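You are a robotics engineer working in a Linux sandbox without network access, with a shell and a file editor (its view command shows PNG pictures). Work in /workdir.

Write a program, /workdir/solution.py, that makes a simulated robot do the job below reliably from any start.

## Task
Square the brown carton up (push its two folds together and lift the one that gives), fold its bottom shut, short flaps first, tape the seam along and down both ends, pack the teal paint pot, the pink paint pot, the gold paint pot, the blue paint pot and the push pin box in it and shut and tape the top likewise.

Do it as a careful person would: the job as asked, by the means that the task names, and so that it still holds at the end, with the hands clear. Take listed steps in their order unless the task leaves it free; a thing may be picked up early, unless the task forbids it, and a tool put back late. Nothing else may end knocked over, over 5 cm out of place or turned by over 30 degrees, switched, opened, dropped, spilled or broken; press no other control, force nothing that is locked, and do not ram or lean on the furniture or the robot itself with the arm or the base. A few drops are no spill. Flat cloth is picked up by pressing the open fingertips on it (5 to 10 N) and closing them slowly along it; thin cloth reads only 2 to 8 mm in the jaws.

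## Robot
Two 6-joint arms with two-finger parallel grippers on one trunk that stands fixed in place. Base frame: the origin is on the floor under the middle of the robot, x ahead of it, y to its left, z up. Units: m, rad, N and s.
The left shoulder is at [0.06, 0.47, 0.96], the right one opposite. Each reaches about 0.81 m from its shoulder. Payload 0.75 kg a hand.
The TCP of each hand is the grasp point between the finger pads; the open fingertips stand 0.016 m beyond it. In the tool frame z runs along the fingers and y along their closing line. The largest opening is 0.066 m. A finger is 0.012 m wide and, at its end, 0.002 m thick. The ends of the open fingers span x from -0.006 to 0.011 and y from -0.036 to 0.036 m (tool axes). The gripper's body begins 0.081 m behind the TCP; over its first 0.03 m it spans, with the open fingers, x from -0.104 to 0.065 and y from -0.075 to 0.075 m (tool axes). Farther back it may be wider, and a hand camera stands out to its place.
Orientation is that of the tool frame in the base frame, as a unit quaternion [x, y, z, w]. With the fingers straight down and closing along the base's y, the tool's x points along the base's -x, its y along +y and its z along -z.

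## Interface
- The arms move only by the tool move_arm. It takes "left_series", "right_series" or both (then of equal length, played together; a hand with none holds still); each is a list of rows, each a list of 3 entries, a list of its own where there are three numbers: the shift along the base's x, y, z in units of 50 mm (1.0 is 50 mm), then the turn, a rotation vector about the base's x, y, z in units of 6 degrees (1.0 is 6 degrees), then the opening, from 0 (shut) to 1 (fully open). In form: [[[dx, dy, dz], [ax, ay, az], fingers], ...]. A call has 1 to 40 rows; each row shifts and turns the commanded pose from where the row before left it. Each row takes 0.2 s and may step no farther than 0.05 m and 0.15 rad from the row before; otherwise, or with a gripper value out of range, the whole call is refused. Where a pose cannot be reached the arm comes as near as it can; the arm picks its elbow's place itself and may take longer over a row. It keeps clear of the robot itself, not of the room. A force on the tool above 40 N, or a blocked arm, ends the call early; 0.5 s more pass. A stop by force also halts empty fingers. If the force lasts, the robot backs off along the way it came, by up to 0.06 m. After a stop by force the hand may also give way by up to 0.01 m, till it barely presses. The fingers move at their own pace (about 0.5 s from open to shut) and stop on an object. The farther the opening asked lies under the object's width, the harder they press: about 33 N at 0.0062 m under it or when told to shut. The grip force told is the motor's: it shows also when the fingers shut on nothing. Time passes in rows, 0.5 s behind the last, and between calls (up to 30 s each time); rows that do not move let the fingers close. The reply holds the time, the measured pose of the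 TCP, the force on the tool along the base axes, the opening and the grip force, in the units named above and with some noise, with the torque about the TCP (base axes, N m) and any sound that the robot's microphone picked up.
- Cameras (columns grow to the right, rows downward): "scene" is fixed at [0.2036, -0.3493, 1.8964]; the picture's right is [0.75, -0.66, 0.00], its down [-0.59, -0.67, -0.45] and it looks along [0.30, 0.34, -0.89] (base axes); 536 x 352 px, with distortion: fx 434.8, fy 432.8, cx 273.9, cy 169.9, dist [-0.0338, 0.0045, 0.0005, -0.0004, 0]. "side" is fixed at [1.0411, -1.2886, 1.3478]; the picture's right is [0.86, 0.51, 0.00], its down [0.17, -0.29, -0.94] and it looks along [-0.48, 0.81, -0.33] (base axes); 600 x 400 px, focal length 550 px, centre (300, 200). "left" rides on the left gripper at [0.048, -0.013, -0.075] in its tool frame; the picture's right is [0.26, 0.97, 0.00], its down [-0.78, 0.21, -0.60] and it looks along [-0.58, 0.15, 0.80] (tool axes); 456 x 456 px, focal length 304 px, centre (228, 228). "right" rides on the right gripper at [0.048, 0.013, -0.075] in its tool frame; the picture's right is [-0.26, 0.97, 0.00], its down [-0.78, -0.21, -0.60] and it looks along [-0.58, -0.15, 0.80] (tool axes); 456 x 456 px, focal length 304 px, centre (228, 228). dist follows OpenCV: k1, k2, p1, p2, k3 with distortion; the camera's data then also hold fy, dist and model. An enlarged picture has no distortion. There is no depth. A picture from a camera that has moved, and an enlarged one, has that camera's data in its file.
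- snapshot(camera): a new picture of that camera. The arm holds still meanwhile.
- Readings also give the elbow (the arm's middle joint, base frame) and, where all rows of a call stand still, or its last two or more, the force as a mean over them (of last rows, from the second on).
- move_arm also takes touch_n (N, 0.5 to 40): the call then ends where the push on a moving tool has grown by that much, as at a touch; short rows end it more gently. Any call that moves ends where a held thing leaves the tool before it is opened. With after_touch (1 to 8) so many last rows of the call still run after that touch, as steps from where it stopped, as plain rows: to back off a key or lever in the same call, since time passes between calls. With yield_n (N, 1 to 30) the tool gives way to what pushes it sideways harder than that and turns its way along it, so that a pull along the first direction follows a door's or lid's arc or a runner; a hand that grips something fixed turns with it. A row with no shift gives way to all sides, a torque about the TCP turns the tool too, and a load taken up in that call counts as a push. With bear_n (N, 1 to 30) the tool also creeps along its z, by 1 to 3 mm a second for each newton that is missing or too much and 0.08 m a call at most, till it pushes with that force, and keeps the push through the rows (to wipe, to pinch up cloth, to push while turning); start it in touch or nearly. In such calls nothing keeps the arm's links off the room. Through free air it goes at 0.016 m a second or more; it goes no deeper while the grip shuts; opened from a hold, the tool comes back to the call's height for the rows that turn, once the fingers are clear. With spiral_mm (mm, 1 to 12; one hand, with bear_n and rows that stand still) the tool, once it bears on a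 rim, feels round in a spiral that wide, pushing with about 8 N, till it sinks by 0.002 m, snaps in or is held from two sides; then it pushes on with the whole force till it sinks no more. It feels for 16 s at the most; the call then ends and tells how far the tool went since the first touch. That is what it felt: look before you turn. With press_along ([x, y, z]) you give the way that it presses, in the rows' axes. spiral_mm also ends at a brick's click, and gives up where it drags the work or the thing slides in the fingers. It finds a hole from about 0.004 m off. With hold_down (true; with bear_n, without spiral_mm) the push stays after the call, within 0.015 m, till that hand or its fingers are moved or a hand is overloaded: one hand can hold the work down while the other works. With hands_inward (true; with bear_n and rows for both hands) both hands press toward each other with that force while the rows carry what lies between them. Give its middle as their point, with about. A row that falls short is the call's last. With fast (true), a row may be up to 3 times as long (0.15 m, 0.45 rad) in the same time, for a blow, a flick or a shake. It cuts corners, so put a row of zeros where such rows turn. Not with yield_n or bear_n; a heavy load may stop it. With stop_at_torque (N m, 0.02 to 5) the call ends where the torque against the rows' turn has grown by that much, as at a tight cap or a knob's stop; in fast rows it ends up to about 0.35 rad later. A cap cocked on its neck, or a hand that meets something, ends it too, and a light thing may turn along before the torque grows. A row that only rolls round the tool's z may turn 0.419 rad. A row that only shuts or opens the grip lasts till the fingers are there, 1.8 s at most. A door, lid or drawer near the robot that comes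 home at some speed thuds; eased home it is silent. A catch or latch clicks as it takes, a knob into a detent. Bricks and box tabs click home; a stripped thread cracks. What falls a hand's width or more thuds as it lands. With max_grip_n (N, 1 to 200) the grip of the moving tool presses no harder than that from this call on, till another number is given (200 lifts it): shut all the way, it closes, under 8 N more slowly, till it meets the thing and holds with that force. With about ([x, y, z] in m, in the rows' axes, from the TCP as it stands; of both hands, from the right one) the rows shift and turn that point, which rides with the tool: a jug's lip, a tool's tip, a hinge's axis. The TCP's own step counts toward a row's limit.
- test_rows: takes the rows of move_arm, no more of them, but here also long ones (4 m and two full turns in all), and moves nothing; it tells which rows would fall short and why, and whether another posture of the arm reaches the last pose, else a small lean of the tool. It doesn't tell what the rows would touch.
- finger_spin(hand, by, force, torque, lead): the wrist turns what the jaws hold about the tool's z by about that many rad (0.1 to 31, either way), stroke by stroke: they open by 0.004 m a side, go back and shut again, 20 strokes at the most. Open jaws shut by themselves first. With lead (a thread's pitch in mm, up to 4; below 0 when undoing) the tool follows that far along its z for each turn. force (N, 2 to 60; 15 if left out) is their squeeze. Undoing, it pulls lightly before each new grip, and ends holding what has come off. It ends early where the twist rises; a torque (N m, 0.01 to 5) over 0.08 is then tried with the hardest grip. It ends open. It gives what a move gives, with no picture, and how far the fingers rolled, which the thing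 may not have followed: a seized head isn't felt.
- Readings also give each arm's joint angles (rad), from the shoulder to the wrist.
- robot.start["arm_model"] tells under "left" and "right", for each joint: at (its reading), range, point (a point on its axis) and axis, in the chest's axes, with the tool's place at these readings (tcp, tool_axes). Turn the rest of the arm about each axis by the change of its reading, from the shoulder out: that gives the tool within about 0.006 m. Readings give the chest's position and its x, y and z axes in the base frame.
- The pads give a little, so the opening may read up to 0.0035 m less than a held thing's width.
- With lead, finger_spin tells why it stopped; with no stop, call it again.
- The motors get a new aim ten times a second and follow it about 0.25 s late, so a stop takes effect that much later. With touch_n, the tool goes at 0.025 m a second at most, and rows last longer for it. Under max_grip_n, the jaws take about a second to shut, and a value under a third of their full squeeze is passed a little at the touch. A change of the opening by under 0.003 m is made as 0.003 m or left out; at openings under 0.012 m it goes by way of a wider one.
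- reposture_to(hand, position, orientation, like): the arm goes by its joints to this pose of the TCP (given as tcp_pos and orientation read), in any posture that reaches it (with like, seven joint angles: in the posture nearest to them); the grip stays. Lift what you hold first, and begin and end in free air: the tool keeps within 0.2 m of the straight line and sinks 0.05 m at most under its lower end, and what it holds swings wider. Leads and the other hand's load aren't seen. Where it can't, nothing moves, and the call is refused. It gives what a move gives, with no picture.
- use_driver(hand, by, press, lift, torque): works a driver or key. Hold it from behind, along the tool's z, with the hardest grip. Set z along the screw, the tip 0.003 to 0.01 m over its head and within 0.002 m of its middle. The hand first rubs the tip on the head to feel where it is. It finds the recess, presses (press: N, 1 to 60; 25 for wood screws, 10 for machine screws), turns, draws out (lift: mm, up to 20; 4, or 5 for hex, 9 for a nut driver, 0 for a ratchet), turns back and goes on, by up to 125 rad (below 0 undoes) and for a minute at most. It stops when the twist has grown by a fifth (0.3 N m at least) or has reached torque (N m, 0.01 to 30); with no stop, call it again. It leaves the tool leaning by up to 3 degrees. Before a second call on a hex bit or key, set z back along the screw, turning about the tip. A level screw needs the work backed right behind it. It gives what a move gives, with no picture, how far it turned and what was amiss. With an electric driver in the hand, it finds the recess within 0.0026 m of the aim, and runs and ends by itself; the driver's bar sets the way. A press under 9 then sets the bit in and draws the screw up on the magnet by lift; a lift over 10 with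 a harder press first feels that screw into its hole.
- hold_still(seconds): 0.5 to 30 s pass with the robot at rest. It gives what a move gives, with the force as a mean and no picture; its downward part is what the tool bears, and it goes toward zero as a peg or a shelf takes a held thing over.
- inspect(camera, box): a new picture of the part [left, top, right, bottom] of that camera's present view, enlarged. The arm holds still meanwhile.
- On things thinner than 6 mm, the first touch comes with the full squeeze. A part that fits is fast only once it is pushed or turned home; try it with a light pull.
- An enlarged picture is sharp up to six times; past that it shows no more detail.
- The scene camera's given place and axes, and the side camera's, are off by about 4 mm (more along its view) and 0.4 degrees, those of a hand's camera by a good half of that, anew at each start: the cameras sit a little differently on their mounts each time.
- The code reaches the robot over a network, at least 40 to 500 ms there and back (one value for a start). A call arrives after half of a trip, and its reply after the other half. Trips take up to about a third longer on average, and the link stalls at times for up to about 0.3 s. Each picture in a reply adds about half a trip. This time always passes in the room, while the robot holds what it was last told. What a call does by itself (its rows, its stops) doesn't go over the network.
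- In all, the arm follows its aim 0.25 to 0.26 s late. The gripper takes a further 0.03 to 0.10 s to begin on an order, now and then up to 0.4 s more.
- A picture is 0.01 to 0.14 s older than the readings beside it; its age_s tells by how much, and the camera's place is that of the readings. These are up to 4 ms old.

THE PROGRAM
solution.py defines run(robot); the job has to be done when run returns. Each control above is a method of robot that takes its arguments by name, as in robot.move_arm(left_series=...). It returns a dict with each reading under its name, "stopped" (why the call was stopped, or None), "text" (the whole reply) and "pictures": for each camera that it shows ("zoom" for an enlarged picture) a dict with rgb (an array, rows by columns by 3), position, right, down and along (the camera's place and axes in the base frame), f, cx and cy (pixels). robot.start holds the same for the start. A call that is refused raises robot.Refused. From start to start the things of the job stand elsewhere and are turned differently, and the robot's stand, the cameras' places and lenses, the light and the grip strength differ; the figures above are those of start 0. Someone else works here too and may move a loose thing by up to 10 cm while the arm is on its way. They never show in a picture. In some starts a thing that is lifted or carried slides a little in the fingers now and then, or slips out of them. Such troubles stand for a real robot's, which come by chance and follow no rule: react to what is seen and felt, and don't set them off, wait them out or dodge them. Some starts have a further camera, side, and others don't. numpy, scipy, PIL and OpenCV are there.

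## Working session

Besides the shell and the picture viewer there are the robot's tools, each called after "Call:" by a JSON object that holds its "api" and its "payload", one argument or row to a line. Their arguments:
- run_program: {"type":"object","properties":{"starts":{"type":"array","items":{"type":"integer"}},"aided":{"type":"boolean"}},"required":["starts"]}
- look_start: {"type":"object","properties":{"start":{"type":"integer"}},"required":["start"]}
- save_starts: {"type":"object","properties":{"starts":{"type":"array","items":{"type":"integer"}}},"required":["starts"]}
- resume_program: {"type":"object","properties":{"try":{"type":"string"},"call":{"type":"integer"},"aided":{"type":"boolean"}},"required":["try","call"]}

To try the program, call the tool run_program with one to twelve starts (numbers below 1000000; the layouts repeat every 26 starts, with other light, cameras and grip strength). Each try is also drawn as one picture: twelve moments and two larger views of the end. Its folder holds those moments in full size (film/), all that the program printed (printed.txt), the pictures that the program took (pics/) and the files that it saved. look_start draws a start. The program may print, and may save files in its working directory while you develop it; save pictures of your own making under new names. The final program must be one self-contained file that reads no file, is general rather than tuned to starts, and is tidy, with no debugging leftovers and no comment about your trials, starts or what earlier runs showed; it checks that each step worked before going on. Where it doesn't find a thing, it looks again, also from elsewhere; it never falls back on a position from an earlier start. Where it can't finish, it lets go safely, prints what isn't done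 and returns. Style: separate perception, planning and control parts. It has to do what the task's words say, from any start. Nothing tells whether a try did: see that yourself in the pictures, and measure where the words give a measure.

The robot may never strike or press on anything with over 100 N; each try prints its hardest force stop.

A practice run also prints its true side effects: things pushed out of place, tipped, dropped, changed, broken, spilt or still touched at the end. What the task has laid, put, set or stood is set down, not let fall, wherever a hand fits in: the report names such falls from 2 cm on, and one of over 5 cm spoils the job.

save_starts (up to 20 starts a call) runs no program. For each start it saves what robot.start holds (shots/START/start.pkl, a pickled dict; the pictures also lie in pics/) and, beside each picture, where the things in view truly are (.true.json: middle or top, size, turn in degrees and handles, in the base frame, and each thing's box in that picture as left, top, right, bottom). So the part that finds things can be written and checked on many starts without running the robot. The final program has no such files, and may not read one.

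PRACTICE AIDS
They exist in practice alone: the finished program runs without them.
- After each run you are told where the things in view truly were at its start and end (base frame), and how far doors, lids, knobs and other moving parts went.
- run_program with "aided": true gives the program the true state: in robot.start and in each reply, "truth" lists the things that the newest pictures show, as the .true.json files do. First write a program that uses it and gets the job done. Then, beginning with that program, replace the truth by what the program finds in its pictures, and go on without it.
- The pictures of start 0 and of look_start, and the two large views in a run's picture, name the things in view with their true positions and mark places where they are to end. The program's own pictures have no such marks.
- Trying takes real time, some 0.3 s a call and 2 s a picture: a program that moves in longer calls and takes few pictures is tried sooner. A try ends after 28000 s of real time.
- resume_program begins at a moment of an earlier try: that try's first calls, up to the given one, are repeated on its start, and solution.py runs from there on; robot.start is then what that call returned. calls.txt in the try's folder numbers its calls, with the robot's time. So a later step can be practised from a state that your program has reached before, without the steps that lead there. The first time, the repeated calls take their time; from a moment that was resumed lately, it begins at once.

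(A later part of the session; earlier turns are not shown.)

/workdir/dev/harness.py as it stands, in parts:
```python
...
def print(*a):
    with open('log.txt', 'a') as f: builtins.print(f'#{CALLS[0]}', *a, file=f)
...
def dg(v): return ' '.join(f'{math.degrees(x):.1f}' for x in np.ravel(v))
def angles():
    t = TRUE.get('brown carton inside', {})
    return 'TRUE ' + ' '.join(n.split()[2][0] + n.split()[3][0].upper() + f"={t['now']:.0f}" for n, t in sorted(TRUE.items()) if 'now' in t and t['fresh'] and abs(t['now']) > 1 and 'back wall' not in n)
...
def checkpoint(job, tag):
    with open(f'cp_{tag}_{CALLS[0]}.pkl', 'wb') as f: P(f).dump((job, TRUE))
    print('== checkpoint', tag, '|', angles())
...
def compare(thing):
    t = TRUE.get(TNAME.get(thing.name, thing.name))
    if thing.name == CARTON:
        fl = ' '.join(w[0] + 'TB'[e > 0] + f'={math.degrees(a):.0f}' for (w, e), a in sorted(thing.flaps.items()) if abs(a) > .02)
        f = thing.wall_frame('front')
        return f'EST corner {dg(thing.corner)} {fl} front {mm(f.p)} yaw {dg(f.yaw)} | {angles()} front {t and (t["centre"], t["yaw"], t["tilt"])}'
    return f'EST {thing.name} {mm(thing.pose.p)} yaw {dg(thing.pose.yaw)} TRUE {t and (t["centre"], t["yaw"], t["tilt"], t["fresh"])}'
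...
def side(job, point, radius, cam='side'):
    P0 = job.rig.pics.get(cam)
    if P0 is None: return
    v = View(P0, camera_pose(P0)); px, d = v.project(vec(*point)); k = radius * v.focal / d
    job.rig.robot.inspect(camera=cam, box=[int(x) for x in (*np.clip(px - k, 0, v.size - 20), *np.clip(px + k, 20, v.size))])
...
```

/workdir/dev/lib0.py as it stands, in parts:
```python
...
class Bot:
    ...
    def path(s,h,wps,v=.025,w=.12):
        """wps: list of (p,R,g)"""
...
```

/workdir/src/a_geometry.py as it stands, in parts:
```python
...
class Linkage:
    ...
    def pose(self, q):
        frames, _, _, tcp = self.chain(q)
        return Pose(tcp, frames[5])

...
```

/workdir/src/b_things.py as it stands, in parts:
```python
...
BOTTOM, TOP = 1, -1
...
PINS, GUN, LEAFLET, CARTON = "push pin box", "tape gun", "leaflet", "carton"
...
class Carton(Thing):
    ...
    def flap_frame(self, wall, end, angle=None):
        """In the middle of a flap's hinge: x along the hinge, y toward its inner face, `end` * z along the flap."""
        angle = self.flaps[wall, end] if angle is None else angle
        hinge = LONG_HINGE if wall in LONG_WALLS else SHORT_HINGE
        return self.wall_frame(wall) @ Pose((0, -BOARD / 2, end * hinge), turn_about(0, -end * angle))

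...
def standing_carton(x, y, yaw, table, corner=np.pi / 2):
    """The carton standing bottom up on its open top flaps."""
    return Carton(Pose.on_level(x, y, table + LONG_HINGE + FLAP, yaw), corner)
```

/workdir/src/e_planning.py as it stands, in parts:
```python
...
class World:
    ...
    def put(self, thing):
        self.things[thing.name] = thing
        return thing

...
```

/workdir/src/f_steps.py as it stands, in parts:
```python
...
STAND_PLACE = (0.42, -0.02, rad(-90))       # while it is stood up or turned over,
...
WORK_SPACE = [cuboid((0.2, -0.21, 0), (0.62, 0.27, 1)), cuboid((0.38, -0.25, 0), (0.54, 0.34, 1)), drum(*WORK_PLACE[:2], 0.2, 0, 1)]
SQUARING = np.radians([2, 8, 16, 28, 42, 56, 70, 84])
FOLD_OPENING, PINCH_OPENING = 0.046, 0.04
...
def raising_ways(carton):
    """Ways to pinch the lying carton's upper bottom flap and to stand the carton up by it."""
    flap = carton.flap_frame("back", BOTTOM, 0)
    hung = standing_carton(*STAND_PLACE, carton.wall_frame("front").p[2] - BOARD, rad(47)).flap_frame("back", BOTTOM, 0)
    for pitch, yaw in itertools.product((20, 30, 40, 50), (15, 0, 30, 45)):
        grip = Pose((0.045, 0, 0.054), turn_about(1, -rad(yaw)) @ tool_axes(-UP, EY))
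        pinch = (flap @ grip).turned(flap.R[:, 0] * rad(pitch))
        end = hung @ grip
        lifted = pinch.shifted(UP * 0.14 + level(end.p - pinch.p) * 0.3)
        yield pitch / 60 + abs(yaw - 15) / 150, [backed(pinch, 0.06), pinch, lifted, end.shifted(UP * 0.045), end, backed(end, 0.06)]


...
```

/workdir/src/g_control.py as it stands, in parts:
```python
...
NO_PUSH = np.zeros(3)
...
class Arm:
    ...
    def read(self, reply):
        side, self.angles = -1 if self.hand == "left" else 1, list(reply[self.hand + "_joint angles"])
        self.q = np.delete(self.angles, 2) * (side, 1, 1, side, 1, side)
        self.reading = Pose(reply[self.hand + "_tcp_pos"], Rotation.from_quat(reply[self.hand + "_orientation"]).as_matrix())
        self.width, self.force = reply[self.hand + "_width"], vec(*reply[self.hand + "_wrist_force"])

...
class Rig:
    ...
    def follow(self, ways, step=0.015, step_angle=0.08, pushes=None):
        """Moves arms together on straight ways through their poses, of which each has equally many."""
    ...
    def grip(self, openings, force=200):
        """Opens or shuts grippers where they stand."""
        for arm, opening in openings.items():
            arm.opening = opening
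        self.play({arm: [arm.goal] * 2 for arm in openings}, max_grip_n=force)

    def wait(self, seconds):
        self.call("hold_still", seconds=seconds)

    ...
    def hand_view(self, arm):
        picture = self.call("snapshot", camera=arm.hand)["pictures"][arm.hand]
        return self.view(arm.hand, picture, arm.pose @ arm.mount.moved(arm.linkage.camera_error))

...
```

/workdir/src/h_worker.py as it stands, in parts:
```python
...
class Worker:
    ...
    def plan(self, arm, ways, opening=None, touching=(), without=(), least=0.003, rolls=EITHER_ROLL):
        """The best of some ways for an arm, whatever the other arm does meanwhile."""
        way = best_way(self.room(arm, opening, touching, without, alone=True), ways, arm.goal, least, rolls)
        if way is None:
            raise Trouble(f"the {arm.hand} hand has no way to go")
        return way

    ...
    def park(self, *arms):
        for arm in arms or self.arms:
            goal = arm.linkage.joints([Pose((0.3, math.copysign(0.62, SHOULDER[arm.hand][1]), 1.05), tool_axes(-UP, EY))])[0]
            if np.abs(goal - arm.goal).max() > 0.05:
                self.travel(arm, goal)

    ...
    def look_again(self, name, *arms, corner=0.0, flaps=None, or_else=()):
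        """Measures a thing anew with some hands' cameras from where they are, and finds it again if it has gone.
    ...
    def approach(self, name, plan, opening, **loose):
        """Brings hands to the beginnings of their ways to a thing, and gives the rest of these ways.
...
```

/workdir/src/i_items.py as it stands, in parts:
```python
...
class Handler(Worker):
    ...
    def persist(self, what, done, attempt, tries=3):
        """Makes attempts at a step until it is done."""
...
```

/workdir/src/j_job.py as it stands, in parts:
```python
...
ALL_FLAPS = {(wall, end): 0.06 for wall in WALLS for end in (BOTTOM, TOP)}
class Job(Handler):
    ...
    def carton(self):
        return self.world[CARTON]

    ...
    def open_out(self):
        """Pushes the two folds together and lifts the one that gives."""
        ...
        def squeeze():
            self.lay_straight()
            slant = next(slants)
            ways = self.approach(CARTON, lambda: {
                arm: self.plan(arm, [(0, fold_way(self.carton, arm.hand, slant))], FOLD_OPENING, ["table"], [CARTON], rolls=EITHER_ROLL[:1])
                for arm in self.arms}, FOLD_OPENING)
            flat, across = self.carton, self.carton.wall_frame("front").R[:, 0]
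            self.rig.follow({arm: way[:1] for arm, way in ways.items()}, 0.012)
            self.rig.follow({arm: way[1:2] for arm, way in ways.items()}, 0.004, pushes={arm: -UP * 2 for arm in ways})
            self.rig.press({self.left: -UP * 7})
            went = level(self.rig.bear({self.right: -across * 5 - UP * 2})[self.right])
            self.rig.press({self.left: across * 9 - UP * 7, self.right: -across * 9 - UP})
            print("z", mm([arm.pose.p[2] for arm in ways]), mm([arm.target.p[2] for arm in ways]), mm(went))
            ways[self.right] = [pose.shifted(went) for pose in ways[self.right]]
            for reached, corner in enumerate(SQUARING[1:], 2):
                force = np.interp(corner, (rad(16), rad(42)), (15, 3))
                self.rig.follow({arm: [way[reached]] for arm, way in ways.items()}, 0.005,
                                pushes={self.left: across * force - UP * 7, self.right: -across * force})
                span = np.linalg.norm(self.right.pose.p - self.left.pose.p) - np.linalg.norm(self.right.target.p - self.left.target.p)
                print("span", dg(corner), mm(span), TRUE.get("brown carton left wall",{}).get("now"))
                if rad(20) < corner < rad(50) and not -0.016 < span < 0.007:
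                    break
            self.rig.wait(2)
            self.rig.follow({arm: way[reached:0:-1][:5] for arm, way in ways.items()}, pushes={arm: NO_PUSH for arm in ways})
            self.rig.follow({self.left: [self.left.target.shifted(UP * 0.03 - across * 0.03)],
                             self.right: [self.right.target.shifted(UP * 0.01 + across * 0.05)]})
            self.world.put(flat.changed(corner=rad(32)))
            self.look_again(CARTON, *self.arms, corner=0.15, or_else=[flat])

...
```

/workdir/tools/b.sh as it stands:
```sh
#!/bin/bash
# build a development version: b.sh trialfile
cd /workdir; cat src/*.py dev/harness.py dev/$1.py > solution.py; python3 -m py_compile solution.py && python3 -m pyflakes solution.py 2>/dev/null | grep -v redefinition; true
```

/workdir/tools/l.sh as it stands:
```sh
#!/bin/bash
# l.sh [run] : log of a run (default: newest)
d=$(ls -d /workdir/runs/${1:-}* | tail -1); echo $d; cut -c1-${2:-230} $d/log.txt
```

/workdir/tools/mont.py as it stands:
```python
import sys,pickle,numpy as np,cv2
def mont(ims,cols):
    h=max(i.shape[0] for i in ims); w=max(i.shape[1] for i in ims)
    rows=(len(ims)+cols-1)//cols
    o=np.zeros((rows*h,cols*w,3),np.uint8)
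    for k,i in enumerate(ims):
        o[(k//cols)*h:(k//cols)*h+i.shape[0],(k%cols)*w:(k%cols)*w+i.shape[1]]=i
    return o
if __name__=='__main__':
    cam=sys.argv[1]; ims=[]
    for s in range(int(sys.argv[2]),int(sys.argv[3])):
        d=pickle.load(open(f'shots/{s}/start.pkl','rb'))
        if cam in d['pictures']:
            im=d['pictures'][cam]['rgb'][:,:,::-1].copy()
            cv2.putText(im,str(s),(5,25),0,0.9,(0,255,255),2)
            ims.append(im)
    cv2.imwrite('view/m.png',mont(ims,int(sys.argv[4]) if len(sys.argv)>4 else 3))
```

```bash
cd /workdir; ls dev tools; cat dev/e13.py; cat tools/dry2.py
```

```text
dev:
c1.py
e1.py
e10.py
e11.py
e12.py
e13.py
e14.py
e15.py
e16.py
e17.py
e18.py
e19.py
e2.py
e20.py
e21.py
e22.py
e23.py
e24.py
e25.py
e26.py
e27.py
e28.py
e29.py
e3.py
e30.py
e31.py
e32.py
e33.py
e34.py
e35.py
e36.py
e4.py
e5.py
e6.py
e7.py
e8.py
e9.py
harness.py
lib0.py
t1.py
t2.py
t3.py
t4.py
t5.py
t6.py

tools:
b.sh
cal1.py
cal2.py
cal3.py
cal4.py
cal5.py
cal6.py
col1.py
crop1.py
dim1.py
dim2.py
dry.py
dry2.py
dv.py
f.sh
find1.py
j1.py
l.sh
lay2.py
layouts.py
leaf1.py
mkworlds.py
mont.py
p1.py
p2.py
pack1.py
r.sh
rect.py
search1.py
stiff.py
stiff2.py
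z.py
def run(robot):
    b=Bot(robot,('027',54,20))
    X=A([0,-1,0.]); Y=A([1,0,0.]); Z=A([0,0,1.])
    gl=A([.407,.043,.965]); gr=A([.407,-.168,.965])
    def pose(th,h,lean=12):
        u=X*np.cos(rad(th))+Y*np.sin(rad(th)); n=np.cross(Z,u)
        s=1 if h=='left' else 1
        return tool(-Z*np.cos(rad(lean))+u*np.sin(rad(lean)),y=n)
    F={}
    for h,g in (('left',gl),('right',gr)):
        ps=[(g,pose(t,h)) for t in (47,70,90,120,155)]
        report(h,ps); F[h]=bestflip(h,ps)
    P=lambda t,h:pose(t,h)@F[h]
    b.go('right',(b.p['right']+Z*.05+X*.02,))
    b.goq('right',gr+Z*.055,P(47,'right'),.6,branch=1)
    b.goq('left',gl+Z*.05+A([-.01,.01,0]),P(47,'left'),.6,branch=1)
    b.go2([(gl,)],[(gr,)],v=.01)
    b.go2([(None,None,0)],[(None,None,0)]); b.angles()
    sh=A([-.01,.05,0])
    b.go2([(gl+sh+Z*.015,)],[(gr+sh+Z*.015,)],v=.01); b.angles()
    gl=gl+sh; gr=gr+sh
    def to(th):
        b.go2([(gl+Z*.003,P(th,'left'))],[(gr+Z*.003,P(th,'right'))],v=.015); b.angles()
    for mx,back in ((110,75),(135,85),(155,90)):
        to(mx)
        b.zoom('side',A([.4,0,.9]),.25)
        to(back)
        b.go2([(None,None,.6)],[(None,None,.6)],quiet=True); b.r.hold_still(seconds=1); b.angles()
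        b.go2([(None,None,0)],[(None,None,0)],quiet=True)
    b.truth('carton','wall')
"""kinematic dry run: dry2.py 'layouts' step step ..."""
exec(open('/workdir/tools/dv.py').read())
import traceback
START=pickle.load(open('/workdir/shots/20/start.pkl','rb'))
class Fake:
    start=START; Refused=KeyError
STAT={}
def play(self,tracks,pushes=None,**o):
    job=JOB[0]; STAT['calls']=STAT.get('calls',0)+1; STAT['rows']=STAT.get('rows',0)+len(next(iter(tracks.values())))
    Q={a:np.array(tracks[a]) if a in tracks else a.goal[None] for a in job.arms}
    for arm,t in tracks.items():
        t=np.array(t); arm.goal=arm.q=t[-1]; arm.push=(pushes or {}).get(arm,arm.push)
        STAT['m'+arm.hand[0]]=min(STAT.get('m'+arm.hand[0],9),joint_margin(t).min())
        arm.width=arm.opening if arm.opening>0 else WIDTH(arm)
        B=job.world.boxes(); m,r=arm.linkage.balls(t,arm.width,arm.load); d=(Boxes(B).distance(m)-r[:,None]).min(0)
        nf=FINGER_BALLS+len(arm.load)
        for k,b in enumerate(B):
            n=b.name if b.name in job.world.things or b.name in('deck','table') else 'carton'
            own=n=='table' or n=='carton' or (n!='deck' and np.linalg.norm(job.world[n].pose.p-job.world[n].pose.p*0-arm.pose.p)<(.2 if n==GUN else .09)) or n==HELD.get(arm)
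            if n=='carton' and not CARTON_TOO[0]: continue
            g=d[nf:,k].min() if own else d[:,k].min(); key=arm.hand[0]+':'+n[:4]
            if g<.012: STAT[key]=min(STAT.get(key,9),g)
    g=ball_gap(*(a.linkage.balls(Q[a],a.width,a.load) for a in job.arms)).min()
    if g<.02: STAT['arms']=min(STAT.get('arms',9),g)
HELD={}; CARTON_TOO=[False]
def WIDTH(arm):
    job=JOB[0]
    if arm in HELD and len(arm.load): return .022 if HELD[arm]==GUN else .05
    for n in ITEMS:
        if np.linalg.norm(job.world[n].pose.p+UP*.03-arm.pose.p)<.02: HELD[arm]=n; return .05
    if np.linalg.norm(job.world[GUN].pose((-.046,-.018,-.014))-arm.pose.p)<.03: HELD[arm]=GUN; return .022
    return .003
Rig.play=play; Rig.wait=lambda s,t:None; Rig.anchor=lambda s:None
Rig.hand_view=lambda s,a:None; Rig.scene_view=lambda s,*a:None
bare_table=lambda v,s:np.ones(len(s),bool)
Worker.look_again=lambda s,name,*a,**k:s.world[name]
JOB=[None]
if os.path.exists('tools/dry_extra.py'): exec(open('tools/dry_extra.py').read())
def dry(s,steps):
    job=JOB[0]=Job(Fake()); job.world=layout(s); job.park(); out=f'{s:2d}'
    for st in steps:
        STAT.clear(); t0=time.time(); quiet=st.startswith('_'); st=st.lstrip('_')
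        try: eval('job.'+st+('' if '(' in st else '()'),{**globals(),'job':job})
        except Trouble as e: out+=f' | {st} TROUBLE {e}'; break
        if not quiet: out+=f' | {st[:9]} {time.time()-t0:.0f}s '+' '.join(f'{k} {v:.2f}' if k in('ml','mr') else f'{k} {v}' if k in ('calls','rows') else f'{k} {v*1e3:.0f}' for k,v in STAT.items() if k!='rows')
    print(out); return job
if __name__=='__main__':
    for s in (LAYOUTS if sys.argv[1]=='all' else eval(sys.argv[1]+',')): dry(s,sys.argv[2:])
```

```bash
cd /workdir; cat >> src/j_job.py <<'E'

    def stand_up(self):
        """Lifts the carton by its upper bottom flap and stands it on its open top."""
        def lift():
            self.park(self.left)
            pinch, lifted, over, end, clear = self.approach(CARTON, lambda: {
                self.right: self.plan(self.right, raising_ways(self.carton), PINCH_OPENING, without=[CARTON])}, PINCH_OPENING)[self.right]
            lying = self.carton
            self.rig.follow({self.right: [pinch]})
            self.rig.grip({self.right: 0})
            self.rig.follow({self.right: [lifted, over]})
            side(self, (.42, 0, .88), .25)
            self.rig.follow({self.right: [end]}, 0.006)
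            side(self, (.42, 0, .88), .25)
            self.rig.grip({self.right: PINCH_OPENING})
            self.rig.follow({self.right: [clear]})
            self.world.put(standing_carton(*STAND_PLACE, self.world.table, rad(47)))
            self.look_again(CARTON, self.right, corner=0.2, flaps=ALL_FLAPS, or_else=[lying])

        self.persist("standing the carton up", lambda: self.carton.pose.R[2, 2] > 0.9, lift)
E
cat > dev/t6.py <<'E'
RESUME=('077_start4','opened')
def trial(job):
    job.stand_up(); checkpoint(job,'stood')
E
tools/b.sh t6; cat tools/z.py
```

```text
import sys; sys.path.insert(0,'tools')
from mont import mont
import cv2,glob
# usage: z.py run pattern cols [scale] [from] [to]
run=sorted(glob.glob(f'runs/{sys.argv[1]}*'))[-1]
f=sorted(glob.glob(run+'/'+sys.argv[2]))
sc=float(sys.argv[4]) if len(sys.argv)>4 else 1
if len(sys.argv)>6: f=f[int(sys.argv[5]):int(sys.argv[6])]
elif len(sys.argv)>5: f=f[int(sys.argv[5]):]
print([x.split('/')[-1] for x in f])
ims=[]
for x in f:
    im=cv2.resize(cv2.imread(x),None,fx=sc,fy=sc,interpolation=cv2.INTER_AREA)
    cv2.putText(im,x.split('/')[-1][:-4],(3,14),0,0.5,(0,255,255),1)
    ims.append(im)
import numpy as np
if not ims: ims=[np.zeros((20,20,3),"uint8")]
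cv2.imwrite('view/m.png',mont(ims,int(sys.argv[3])))
```

Call:
{"api": "resume_program", "payload": {
  "try": "077_start4",
  "call": 101,
  "aided": true
}}

```text
start 4: the program ran to its end; ended at 315 s after 22 calls; force stops 0; side effects: none; picture: runs/078_start4/film.png
truly, at the start (base frame, m): brown carton middle [0.463, 0.092, 0.742], turned -93.0 degrees; teal paint pot middle [0.59, 0.215, 0.76], turned -79.0 degrees; brown carton inside top [0.421, 0.095, 0.818], turned -93.0 degrees; pink paint pot middle [0.61, 0.322, 0.76], turned -102.0 degrees; gold paint pot middle [0.499, -0.312, 0.76], turned -84.0 degrees; blue paint pot middle [0.743, -0.344, 0.76], turned -105.0 degrees; push pin box middle [0.463, 0.29, 0.757], turned -90.0 degrees; brown carton left bottom flap middle [0.382, 0.127, 0.748], turned to 0.0 degrees (shut 90.0, open 0.0); brown carton back bottom flap middle [0.369, -0.053, 0.751], turned to 0.0 degrees (shut 90.0, open 0.0); brown carton front bottom flap middle [0.377, 0.097, 0.742], turned to 0.0 degrees (shut 90.0, open 0.0); brown carton left wall middle [0.464, 0.123, 0.748], turned to 2.0 degrees (shut 90.0, open 0.0); brown carton back wall middle [0.455, -0.057, 0.751], turned to 178.0 degrees (shut 90.0, open 0.0); brown carton left top flap middle [0.547, 0.118, 0.748], turned to 0.0 degrees (shut 90.0, open 0.0); brown carton front top flap middle [0.549, 0.088, 0.742], turned to 0.0 degrees (shut 90.0, open 0.0); brown carton back top flap middle [0.542, -0.062, 0.751], turned to 0.0 degrees (shut 90.0, open 0.0)
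truly, at the end (base frame, m): brown carton middle [0.454, 0.057, 0.864], turned -93.0 degrees; teal paint pot middle [0.331, 0.354, 0.76], turned -79.0 degrees; pink paint pot middle [0.61, 0.322, 0.76], turned -102.0 degrees; gold paint pot middle [0.499, -0.312, 0.76], turned -84.0 degrees; blue paint pot middle [0.743, -0.344, 0.76], turned -105.0 degrees; push pin box middle [0.454, 0.403, 0.757], turned -55.0 degrees; red tape gun middle [0.505, -0.478, 0.769], turned 4.0 degrees
truly, parts that move: brown carton left bottom flap turns from 90 (shut) to 0 (open) degrees: 0 at the start, 0 to 0 on the way, 0 at the end; brown carton back bottom flap turns from 90 (shut) to 0 (open) degrees: 0 at the start, -32.9 to 0 on the way, -9.5 at the end; brown carton front bottom flap turns from 90 (shut) to 0 (open) degrees: 0 at the start, 0 to 0.3 on the way, 0.3 at the end; brown carton left wall turns from 90 (shut) to 0 (open) degrees: 2 at the start, 2 to 84.9 on the way, 19.9 at the end; brown carton back wall turns from 90 (shut) to 0 (open) degrees: 178 at the start, 95.1 to 178 on the way, 160.1 at the end; brown carton left top flap turns from 90 (shut) to 0 (open) degrees: 0 at the start, 0 to 0 on the way, 0 at the end; brown carton front top flap turns from 90 (shut) to 0 (open) degrees: 0 at the start, 0 to 2.8 on the way, 2.8 at the end; brown carton back top flap turns from 90 (shut) to 0 (open) degrees: 0 at the start, -1.5 to 0 on the way, -0.8 at the end
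```

```bash
cd /workdir; tools/l.sh "" 200; ls runs/078*/ runs/078*/pics
```

```text
/workdir/runs/078_start4
#106    measure share 0.96 of 270 EST corner 27.2  front 454.2 103.1 743.2 yaw -97.4 | TRUE lW=27 front ([0.456, 0.101, 0.742], -97.0, 0)
#119    measure share 0.09 of 423 EST corner 50.8 bB=-1 front 369.7 26.2 863.8 yaw -93.2 | TRUE bB=-10 lW=20 rT=1 rW=20 front ([0.454, 0.057, 0.864], -93.0, 90)
#119    measure share 0.03 of 180 EST corner 26.5  front 452.7 104.6 743.2 yaw -96.4 | TRUE bB=-10 lW=20 rT=1 rW=20 front ([0.454, 0.057, 0.864], -93.0, 90)
#119    measure share 0.21 of 421 EST corner 39.4  front 435.0 50.0 863.8 yaw -100.9 | TRUE bB=-10 lW=20 rT=1 rW=20 front ([0.454, 0.057, 0.864], -93.0, 90)
#119    measure share 0.18 of 182 EST corner 23.7  front 506.4 210.6 743.2 yaw -92.8 | TRUE bB=-10 lW=20 rT=1 rW=20 front ([0.454, 0.057, 0.864], -93.0, 90)
#121    measure share 0.25 of 179 EST corner 43.3  front 436.2 46.5 863.8 yaw -103.1 | TRUE  front ([0.454, 0.057, 0.864], -93.0, 90)
#121    measure share 0.18 of 72 EST corner 25.8  front 549.9 49.2 743.2 yaw -113.9 | TRUE  front ([0.454, 0.057, 0.864], -93.0, 90)
#121 trouble with standing the carton up: the carton is not as it should be
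#123 == checkpoint stood | TRUE 
#123 end, cpu 3.6 TRUE 
runs/078_start4/:
calls.txt
cp_stood_123.pkl
film
film.png
fit_106_cart0.png
fit_106_cart1.png
fit_119_cart0.png
fit_119_cart1.png
fit_121_cart0.png
log.txt
pics
printed.txt
rec.pkl
solution.py

runs/078_start4/pics:
130_zoom.json
130_zoom.png
135_right.json
135_right.png
136_zoom.json
136_zoom.png
144_zoom.json
144_zoom.png
146_zoom.json
146_zoom.png
149_right.json
149_right.png
150_zoom.json
150_zoom.png
153_zoom.json
153_zoom.png
```

```bash
cd /workdir; python3 - <<'E'
import sys; sys.path.insert(0,'tools')
from mont import mont
import cv2
d='runs/078_start4/'
ims=[cv2.imread(d+f) for f in ('pics/144_zoom.png','pics/146_zoom.png','fit_119_cart0.png','fit_119_cart1.png')]
ims=[cv2.resize(i,(450,450)) for i in ims]
cv2.imwrite('view/m.png',mont(ims,4))
E
```

```text
(no output)
```

View /workdir/view/m.png

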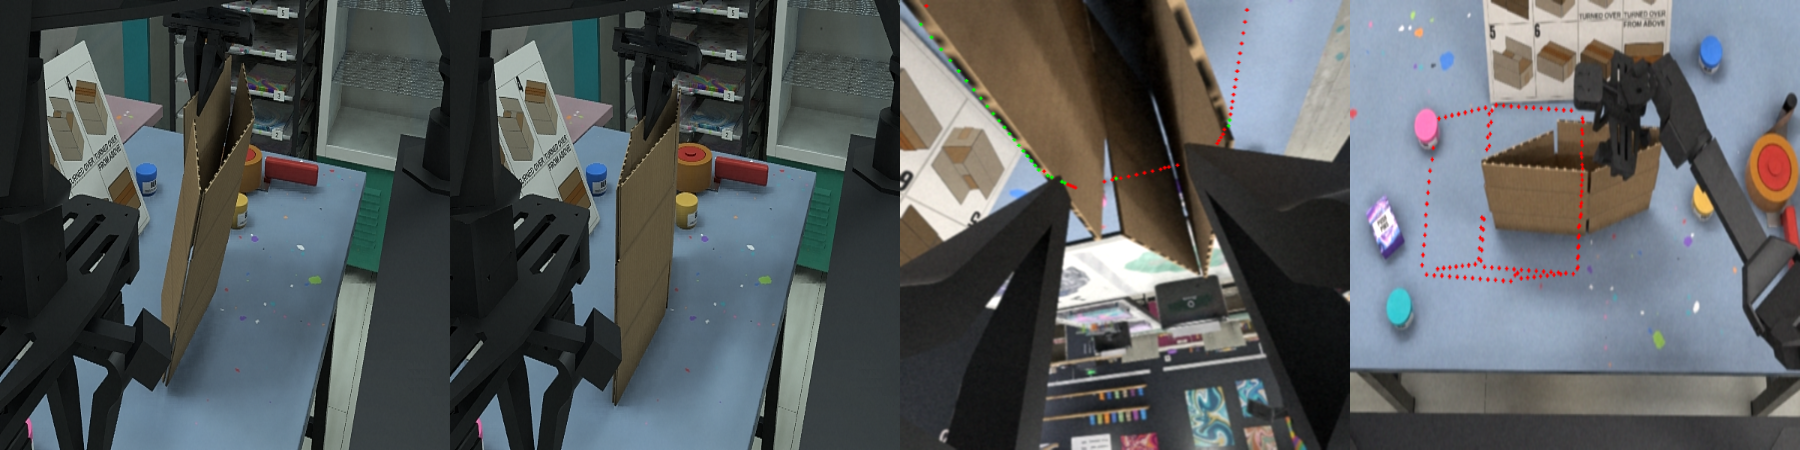

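```bash
cd /workdir; python3 - <<'E'
p='src/f_steps.py'; s=open(p).read()
s=s.replace('SQUARING = np.radians([2, 8, 16, 28, 42, 56, 70, 84])','SQUARING = np.radians([2, 8, 16, 28, 42, 56, 70, 82, 91])')
s=s.replace('''rad(47)).flap_frame("back", BOTTOM, 0)
''','''rad(38)).flap_frame("back", BOTTOM, rad(-14))
''')
open(p,'w').write(s)
p='src/j_job.py'; s=open(p).read()
s=s.replace('self.rig.wait(2)','self.rig.wait(12)').replace('way[reached:0:-1][:5]','way[reached:0:-1][:6]')
s=s.replace('''            side(self, (.42, 0, .88), .25)
''','''            side(self, (.42, 0, .88), .25); print(compare(self.carton))
''')
s=s.replace('self.world.table, rad(47)))','self.world.table, rad(38)))')
open(p,'w').write(s)
E
cat > dev/t6.py <<'E'
RESUME=('072_start4','straight')
def trial(job):
    job.open_out(); checkpoint(job,'opened')
    job.stand_up(); checkpoint(job,'stood')
E
tools/b.sh t6
```

```text
(no output)
```

Call:
{"api": "resume_program", "payload": {
  "try": "072_start4",
  "call": 73,
  "aided": true
}}

```text
start 4: the program ran to its end; ended at 297 s after 36 calls; force stops 0; side effects: none; picture: runs/079_start4/film.png
truly, at the start (base frame, m): brown carton middle [0.463, 0.092, 0.742], turned -93.0 degrees; teal paint pot middle [0.59, 0.215, 0.76], turned -79.0 degrees; brown carton inside top [0.421, 0.095, 0.818], turned -93.0 degrees; pink paint pot middle [0.61, 0.322, 0.76], turned -102.0 degrees; gold paint pot middle [0.499, -0.312, 0.76], turned -84.0 degrees; blue paint pot middle [0.743, -0.344, 0.76], turned -105.0 degrees; push pin box middle [0.463, 0.29, 0.757], turned -90.0 degrees; brown carton left bottom flap middle [0.382, 0.127, 0.748], turned to 0.0 degrees (shut 90.0, open 0.0); brown carton back bottom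 flap middle [0.369, -0.053, 0.751], turned to 0.0 degrees (shut 90.0, open 0.0); brown carton front bottom flap middle [0.377, 0.097, 0.742], turned to 0.0 degrees (shut 90.0, open 0.0); brown carton left wall middle [0.464, 0.123, 0.748], turned to 2.0 degrees (shut 90.0, open 0.0); brown carton back wall middle [0.455, -0.057, 0.751], turned to 178.0 degrees (shut 90.0, open 0.0); brown carton left top flap middle [0.547, 0.118, 0.748], turned to 0.0 degrees (shut 90.0, open 0.0); brown carton front top flap middle [0.549, 0.088, 0.742], turned to 0.0 degrees (shut 90.0, open 0.0); brown carton back top flap middle [0.542, -0.062, 0.751], turned to 0.0 degrees (shut 90.0, open 0.0)
truly, at the end (base frame, m): brown carton middle [0.455, 0.1, 0.742], turned -97.0 degrees; teal paint pot middle [0.331, 0.354, 0.76], turned -79.0 degrees; brown carton inside top [0.413, 0.106, 0.818], turned -97.0 degrees; pink paint pot middle [0.61, 0.322, 0.76], turned -102.0 degrees; gold paint pot middle [0.499, -0.312, 0.76], turned -84.0 degrees; blue paint pot middle [0.743, -0.344, 0.76], turned -105.0 degrees; push pin box middle [0.454, 0.403, 0.757], turned -55.0 degrees; red tape gun middle [0.505, -0.478, 0.769], turned 4.0 degrees
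truly, parts that move: brown carton left bottom flap turns from 90 (shut) to 0 (open) degrees: 0 at the start, 0 to 0 on the way, -0 at the end; brown carton back bottom flap turns from 90 (shut) to 0 (open) degrees: 0 at the start, 0 to 0 on the way, 0 at the end; brown carton front bottom flap turns from 90 (shut) to 0 (open) degrees: 0 at the start, 0 to 0.6 on the way, 0.6 at the end; brown carton left wall turns from 90 (shut) to 0 (open) degrees: 2 at the start, 2 to 91.9 on the way, 26.7 at the end; brown carton back wall turns from 90 (shut) to 0 (open) degrees: 178 at the start, 88.1 to 178 on the way, 153.3 at the end; brown carton left top flap turns from 90 (shut) to 0 (open) degrees: 0 at the start, 0 to 0 on the way, 0 at the end; brown carton front top flap turns from 90 (shut) to 0 (open) degrees: 0 at the start, 0 to 0.1 on the way, 0.1 at the end; brown carton back top flap turns from 90 (shut) to 0 (open) degrees: 0 at the start, 0 to 0 on the way, 0 at the end
```

```bash
cd /workdir; tools/l.sh "" 200
```

```text
/workdir/runs/079_start4
#79    measure share 0.88 of 246 EST corner 2.0  front 453.1 100.2 743.2 yaw -97.1 | TRUE lW=2 rW=2 front ([0.455, 0.097, 0.742], -97.0, 0)
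#87 z 756.2 759.0 756.2 755.1 0.6 5.0 0.0
#88 span 8.0 0.3 7.4
#89 span 16.0 -0.6 15.9
#90 span 28.0 0.5 27.6
#91 span 42.0 1.5 40.4
#92 span 56.0 2.1 55.1
#93 span 70.0 3.8 69.4
#94 span 82.0 4.0 82.2
#95 span 91.0 6.1 91.2
#101    measure share 0.84 of 292 EST corner 27.0  front 453.2 102.4 743.2 yaw -97.5 | TRUE lW=27 rW=27 front ([0.455, 0.1, 0.742], -97.0, 0)
#101    measure share 0.19 of 244 EST corner 4.1  front 453.2 102.4 743.2 yaw -97.8 | TRUE lW=27 rW=27 front ([0.455, 0.1, 0.742], -97.0, 0)
#101 == checkpoint opened | TRUE lW=27 rW=27
#102 trouble with standing the carton up: the right hand has no way to go
#105 trouble with standing the carton up: the right hand has no way to go
#107 trouble with standing the carton up: the right hand has no way to go
#109 Traceback (most recent call last):
  File "solution.py", line 1607, in run
    try: trial(job)
         ~~~~~^^^^^
  File "solution.py", line 1613, in trial
    job.stand_up(); checkpoint(job,'stood')
    ~~~~~~~~~~~~^^
  File "solution.py", line 1526, in stand_up
    self.persist("standing the carton up", lambda: self.carton.pose.R[2, 2] > 0.9, lift)
    ~~~~~~~~~~~~^^^^^^^^^^^^^^^^^^^^^^^^^^^^^^^^^^^^^^^^^^^^^^^^^^^^^^^^^^^^^^^^^^^^^^^^
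  File "solution.py", line 1368, in persist
    raise Trouble(f"{what} did not work")
<run_path>.Trouble: standing the carton up did not work

#109 end, cpu 1.1 TRUE 
```

```bash
cd /workdir; cp src/j_job.py /tmp/j_keep.py; python3 - <<'E'
p='src/j_job.py'; s=open(p).read()
s=s.replace('''            self.rig.follow({arm: way[reached:0:-1][:6] for arm, way in ways.items()}, pushes={arm: NO_PUSH for arm in ways})
''','''            for k in range(reached,3,-1):
                self.rig.follow({arm: [way[k]] for arm, way in ways.items()}, 0.01, pushes={arm: NO_PUSH for arm in ways})
                print('back', dg(SQUARING[k-1]), TRUE.get("brown carton left wall",{}).get("now"))
                if k==5: side(self,(.45,0,.8),.2)
''').replace('wait(12)','wait(2)')
open(p,'w').write(s)
E
cat > dev/t6.py <<'E'
RESUME=('072_start4','straight')
def trial(job):
    job.open_out(); checkpoint(job,'opened')
    job.rig.wait(10); job.rig.hand_view(job.left); print(angles())
E
tools/b.sh t6; cp /tmp/j_keep.py src/j_job.py
```

```text
(no output)
```

Call:
{"api": "resume_program", "payload": {
  "try": "072_start4",
  "call": 73,
  "aided": true
}}

```text
start 4: the program ran to its end; ended at 284 s after 36 calls; force stops 0; side effects: none; picture: runs/080_start4/film.png
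truly, at the start (base frame, m): brown carton middle [0.463, 0.092, 0.742], turned -93.0 degrees; teal paint pot middle [0.59, 0.215, 0.76], turned -79.0 degrees; brown carton inside top [0.421, 0.095, 0.818], turned -93.0 degrees; pink paint pot middle [0.61, 0.322, 0.76], turned -102.0 degrees; gold paint pot middle [0.499, -0.312, 0.76], turned -84.0 degrees; blue paint pot middle [0.743, -0.344, 0.76], turned -105.0 degrees; push pin box middle [0.463, 0.29, 0.757], turned -90.0 degrees; brown carton left bottom flap middle [0.382, 0.127, 0.748], turned to 0.0 degrees (shut 90.0, open 0.0); brown carton back bottom flap middle [0.369, -0.053, 0.751], turned to 0.0 degrees (shut 90.0, open 0.0); brown carton front bottom flap middle [0.377, 0.097, 0.742], turned to 0.0 degrees (shut 90.0, open 0.0); brown carton left wall middle [0.464, 0.123, 0.748], turned to 2.0 degrees (shut 90.0, open 0.0); brown carton back wall middle [0.455, -0.057, 0.751], turned to 178.0 degrees (shut 90.0, open 0.0); brown carton left top flap middle [0.547, 0.118, 0.748], turned to 0.0 degrees (shut 90.0, open 0.0); brown carton front top flap middle [0.549, 0.088, 0.742], turned to 0.0 degrees (shut 90.0, open 0.0); brown carton back top flap middle [0.542, -0.062, 0.751], turned to 0.0 degrees (shut 90.0, open 0.0)
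truly, at the end (base frame, m): brown carton middle [0.455, 0.102, 0.742], turned -97.0 degrees; teal paint pot middle [0.331, 0.354, 0.76], turned -79.0 degrees; brown carton inside top [0.413, 0.107, 0.818], turned -97.0 degrees; pink paint pot middle [0.61, 0.322, 0.76], turned -102.0 degrees; gold paint pot middle [0.499, -0.312, 0.76], turned -84.0 degrees; blue paint pot middle [0.743, -0.344, 0.76], turned -105.0 degrees; push pin box middle [0.454, 0.403, 0.757], turned -55.0 degrees; brown carton left wall middle [0.46, 0.14, 0.778], turned to 25.5 degrees (shut 90.0, open 0.0); brown carton left bottom flap middle [0.378, 0.15, 0.778], turned to 0.0 degrees (shut 90.0, open 0.0); brown carton left top flap middle [0.542, 0.129, 0.778], turned to 0.0 degrees (shut 90.0, open 0.0); brown carton right wall middle [0.433, -0.071, 0.774], turned to 25.5 degrees (shut 90.0, open 0.0); brown carton right top flap middle [0.515, -0.081, 0.774], turned to 0.0 degrees (shut 90.0, open 0.0); brown carton right bottom flap middle [0.352, -0.06, 0.774], turned to 0.0 degrees (shut 90.0, open 0.0); brown carton back wall middle [0.438, -0.033, 0.81], turned to 154.5 degrees (shut 90.0, open 0.0); brown carton front bottom flap middle [0.369, 0.112, 0.742], turned to 0.2 degrees (shut 90.0, open 0.0); brown carton front top flap middle [0.541, 0.091, 0.742], turned to 0.1 degrees (shut 90.0, open 0.0)
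truly, parts that move: brown carton left bottom flap turns from 90 (shut) to 0 (open) degrees: 0 at the start, 0 to 0 on the way, 0 at the end; brown carton back bottom flap turns from 90 (shut) to 0 (open) degrees: 0 at the start, 0 to 0 on the way, 0 at the end; brown carton front bottom flap turns from 90 (shut) to 0 (open) degrees: 0 at the start, 0 to 0.2 on the way, 0.2 at the end; brown carton left wall turns from 90 (shut) to 0 (open) degrees: 2 at the start, 2 to 91.7 on the way, 25.5 at the end; brown carton back wall turns from 90 (shut) to 0 (open) degrees: 178 at the start, 88.3 to 178 on the way, 154.5 at the end; brown carton left top flap turns from 90 (shut) to 0 (open) degrees: 0 at the start, 0 to 0 on the way, 0 at the end; brown carton front top flap turns from 90 (shut) to 0 (open) degrees: 0 at the start, 0 to 0.1 on the way, 0.1 at the end; brown carton back top flap turns from 90 (shut) to 0 (open) degrees: 0 at the start, 0 to 0 on the way, 0 at the end
```

```bash
cd /workdir; tools/l.sh "" 200 | grep -v span; grep -l "'027'" dev/e*.py; cat runs/027*/solution.py | tail -45
```

```text
/workdir/runs/080_start4
#79    measure share 0.94 of 247 EST corner 2.0  front 452.9 100.4 743.2 yaw -96.9 | TRUE lW=2 rW=2 front ([0.455, 0.097, 0.742], -97.0, 0)
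#87 z 755.9 757.8 756.2 754.1 0.9 7.4 0.0
#97 back 91.0 91.4
#98 back 82.0 82.2
#99 back 70.0 69.8
#100 back 56.0 54.6
#101 back 42.0 42.2
#103 back 28.0 25.9
#107    measure share 0.81 of 226 EST corner 25.7  front 453.0 104.7 743.2 yaw -97.3 | TRUE lW=26 rW=26 front ([0.455, 0.102, 0.742], -97.0, 0)
#107    measure share 0.18 of 224 EST corner -0.3  front 453.1 104.8 743.2 yaw -97.6 | TRUE lW=26 rW=26 front ([0.455, 0.102, 0.742], -97.0, 0)
#107 == checkpoint opened | TRUE lW=26 rW=26
#109 TRUE lW=26 rW=26
#109 end, cpu 1.0 TRUE lW=26 rW=26
dev/e12.py
dev/e13.py
def inhand(b,say=True):
    c,G=guntrue(b); p,R=b.p['right'],b.R['right']
    b.hold=(G.T@(p-c),G.T@R)
    if say: print('   inhand',(b.hold[0]*1e3).round(1),np.degrees(logR(b.hold[1]@G2T)).round(1),'roller',((c+G@ROLLER)*1e3).round(1),'axis',G[:,2].round(3),'gx',G[:,0].round(2))
    return c+G@ROLLER,G
def gunG(m,phi):
    m=unit(m); dn=A([0,0,-1.]); gx=dn*np.cos(rad(phi))+m*np.sin(rad(phi)); gy=-m*np.cos(rad(phi))+dn*np.sin(rad(phi))
    return np.c_[gx,gy,np.cross(gx,gy)]
def gp(b,roller,m,phi):
    G=gunG(m,phi)
    return A(roller)+G@(b.hold[0]-ROLLER),G@b.hold[1]

FLIP=np.diag([-1.,-1,1])
def track(h,poses,branch=1):
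    qs=[]
    for p,R in poses:
        s=[q for q in ik(h,p,R) if q[4]*branch>0]
        if not s: return None
        if qs and np.abs(s[0]-qs[-1]).max()>2: return None
        qs.append(s[0])
    return A(qs)
def report(h,poses):
    for f in (0,1):
        for br in (1,-1):
            q=track(h,[(p,R@FLIP if f else R) for p,R in poses],br)
            print('   flip',f,'branch',br,None if q is None else (q.min(0).round(2),q.max(0).round(2)))
def bestflip(h,poses,branch=1):
    c=[]
    for F in (np.eye(3),FLIP):
        q=track(h,[(p,R@F) for p,R in poses],branch)
        c.append((np.inf if q is None else np.abs(q[:,5]).max(),F))
    return min(c,key=lambda x:x[0])[1]
def run(robot):
    b=Bot(robot,('026',47,20))
    o=A([.442,.039,.74]); X=Rz(rad(-91))[:,0]; Y=Rz(rad(-91))[:,1]; Z=A([0,0,1.])
    def C(x,y,z): return o+x*X+y*Y+z*Z
    p0,R0=b.cmd['right']
    def Rt(phi): return rv(-X*rad(phi))@R0
    b.go('right',(p0+Z*.1+Y*.02,),(p0+Z*.16+Y*.04,),v=.015); b.angles()
    b.zoom('side',C(.07,0,.1),.25)
    b.go('right',(p0+Z*.2+Y*.08,Rt(35)),(p0+Z*.18+Y*.13,Rt(70)),v=.015); b.angles()
    b.zoom('side',C(.07,0,.1),.25)
    b.go('right',(p0+Z*.125+Y*.13,Rt(70)),v=.008); b.angles()
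    b.go('right',(None,None,1)); b.angles()
    b.zoom('side',C(.07,0,.1),.25); b.truth('carton','wall')
```

```bash
cd /workdir; cat runs/026*/solution.py | tail -22; cut -c1-200 runs/026*/log.txt | tail -12;  cut -c1-200 runs/027*/log.txt | head -20
```

```text
    o=A([.442,.039,.74]); X=Rz(rad(-91))[:,0]; Y=Rz(rad(-91))[:,1]; Z=A([0,0,1.])
    def C(x,y,z): return o+x*X+y*Y+z*Z
    b.go('left',(b.p['left']+Z*.2-X*.08,),quiet=True)
    g=rad(15); h=.09
    R0=tool(Y*np.cos(g)-X*np.sin(g),y=Z)
    def Rt(phi): return rv(-X*rad(phi))@R0
    def pose(phi):
        f=rad(phi); piv=C(.08,.124-.215*(1-np.cos(f))**.8,0); hh=h+.025*np.sin(f)
        return (piv+rv(-X*f)@(-.221*Y+hh*Z),Rt(max(phi,20)))
    report('right',[pose(a) for a in range(0,91,10)]); R0=R0@bestflip('right',[pose(a) for a in range(0,91,10)])
    p0=C(.08,-.097,h)
    R=Rt(20)
    b.go('right',(b.p['right']+Z*.12,None,1),quiet=True)
    b.goq('right',p0-R[:,2]*.05+Z*.12,R,branch=1)
    b.go('right',(p0-Y*.05+X*.012+Z*.012,R),(p0+Z*.004,R),v=.01); b.angles()
    b.zoom('side',C(.07,-.05,.05),.22)
    b.go('right',(None,None,0)); b.angles()
    for a in (15,30,45,60,75,90):
        b.go('right',pose(a-7),pose(a),v=.015); b.angles()
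        if a%30==0: b.zoom('side',C(.07,0,.1),.25)
    b.go('right',(None,None,1)); b.angles()
    b.zoom('side',C(.07,0,.1),.25); b.truth('carton','wall')
#52 r p 429 -41 982 e 2 -1 -5 | -1 -0 0 F -6 -8 -0 w 2.5
   ANG bB=-4.3 bT=0.0 bW=151.5 fB=0.3 lB=0.0 lW=28.5 rB=-0.0 rT=-0.0 rW=28.5 [0.468, 0.032, 0.925] -92.0
#54 r p 451 -41 983 e 3 0 0 | -0 -1 0 F -8 -9 1 w 2.5
   ANG bB=-4.6 bT=0.0 bW=166.0 fB=0.3 lB=0.0 lW=14.0 rB=-0.0 rT=-0.0 rW=14.0 [0.511, 0.044, 0.929] -92.0
#55 r p 471 -42 972 e 6 -1 11 | 0 -2 -0 F -9 -9 8 w 2.5
   ANG bB=-6.8 bT=0.0 bW=178.0 fB=0.3 lB=0.0 lW=2.0 rB=-0.0 rT=-0.0 rW=2.0 [0.546, 0.05, 0.919] -91.0
#57 r p 469 -41 959 e 5 1 -2 | -0 -0 0 F -2 -0 2 w 65.5
   ANG bB=-0.7 bT=0.0 bW=158.8 fB=0.3 lB=0.0 lW=21.2 rB=-0.0 rT=-0.0 rW=21.2 [0.493, 0.051, 0.922] -92.0
      carton {'centre': [0.449, 0.053, 0.846], 'size': [0.21, 0.096, 0.004], 'yaw': -92.0, 'tilt': 59}
      back wall {'centre': [0.493, -0.089, 0.876], 'axis': [-0.51, 0.02, 0.86], 'pivot': [0.488, -0.193, 0.875], 'now': 158.8}
      right wall {'centre': [0.466, -0.124, 0.86], 'axis': [-0.51, 0.02, 0.86], 'pivot': [0.446, -0.052, 0.847], 'now': 21.2}
      left wall {'centre': [0.476, 0.088, 0.862], 'axis': [-0.51, 0.02, 0.86], 'pivot': [0.496, 0.016, 0.875], 'now': 21.2}
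#48 r p 385 -38 976 e 2 1 -18 | -3 0 1 F -1 -0 -6 w 2.5
   ANG bB=-0.0 bT=0.0 bW=130.7 fB=0.3 lB=0.0 lT=-0.7 lW=49.3 rB=-0.0 rW=49.3 [0.427, 0.01, 0.916] -90.0
#50 r p 471 -37 1009 e -3 4 -5 | -1 -3 1 F -5 -5 -2 w 2.5
   STOPPED SHORT ['row 12 (row 12: the arm is stretched; short by 0.006 m and 0.052 rad)']
   ANG bB=-0.7 bT=0.0 bW=130.0 fB=0.3 lB=0.0 lT=-0.7 lW=50.0 rB=-0.0 rW=50.0 [0.437, -0.003, 0.931] -91.0
#52 r p 480 -46 978 e 6 -4 19 | 1 -2 -1 F 8 4 15 w 2.5
   ANG bB=6.8 bT=3.3 bW=131.0 fB=0.3 lB=0.0 lT=-0.7 lW=49.0 rB=-2.3 rW=49.0 [0.444, -0.006, 0.908] -92.0
#53 r p 478 -46 961 e 4 -5 2 | 0 -0 -1 F -1 -1 2 w 65.9
   ANG bB=0.3 bT=1.3 bW=132.8 fB=0.3 lB=0.0 lT=-0.7 lW=47.2 rB=-1.2 rW=47.2 [0.428, -0.012, 0.906] -90.0
      carton {'centre': [0.352, -0.012, 0.864], 'size': [0.21, 0.096, 0.004], 'yaw': -90.0, 'tilt': 90}
      back wall {'centre': [0.465, -0.114, 0.864], 'axis': [0.0, 0.0, 1.0], 'pivot': [0.463, -0.219, 0.864], 'now': 132.8}
      left wall {'centre': [0.41, 0.043, 0.864], 'axis': [0.0, 0.0, 1.0], 'pivot': [0.464, -0.009, 0.864], 'now': 47.2}
      right wall {'centre': [0.407, -0.17, 0.864], 'axis': [0.0, 0.0, 1.0], 'pivot': [0.353, -0.117, 0.864], 'now': 47.2}
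```

```bash
cd /workdir; cat tools/dv.py | head -60
```

```text
"""helpers for offline work with the sources"""
import sys,pickle,json,glob,time,os
sys.path.insert(0,'/workdir/tools')
from mont import mont
for f in sorted(glob.glob('/workdir/src/*.py')): exec(compile(open(f).read(),f,'exec'))
np.set_printoptions(precision=3,suppress=True,linewidth=200)
campose=camera_pose
def truths(s):
    T={}
    for f in glob.glob(f'/workdir/shots/{s}/pics/*.true.json'):
        for t in json.load(open(f))['things']: T[t['name']]=t
    return T
def drawfit(view,cam,boxes,im=None,gain=1.2):
    im=np.clip(view.rgb[...,::-1]*255*gain,0,255).astype('uint8').copy() if im is None else im
    o=Outline(view,cam,boxes)
    if len(o.index):
        off,cl=o.search(view,np.full(len(o.index),4.))
        for p,i,d,c in zip(o.pixels,o.inner,off,cl):
            cv2.circle(im,tuple(int(round(v*8)) for v in p),10,((255,128,0) if i else (0,255,0)) if abs(d)<2 and c>.15 else (0,0,255),-1,cv2.LINE_AA,3)
    return im
def layout(s):
    D=pickle.load(open('/workdir/view/worlds.pkl','rb'))[s]; w=World()
    for n,(x,y,a) in D.items():
        w.put(flat_carton(x,y,a,.74) if n==CARTON else Thing(n,Pose.on_level(x,y,.74+GUN_MIDDLE*(n==GUN),a)))
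    return w
LAYOUTS=list(range(14))+[20]
LK={h:Linkage(h) for h in HANDS}
```

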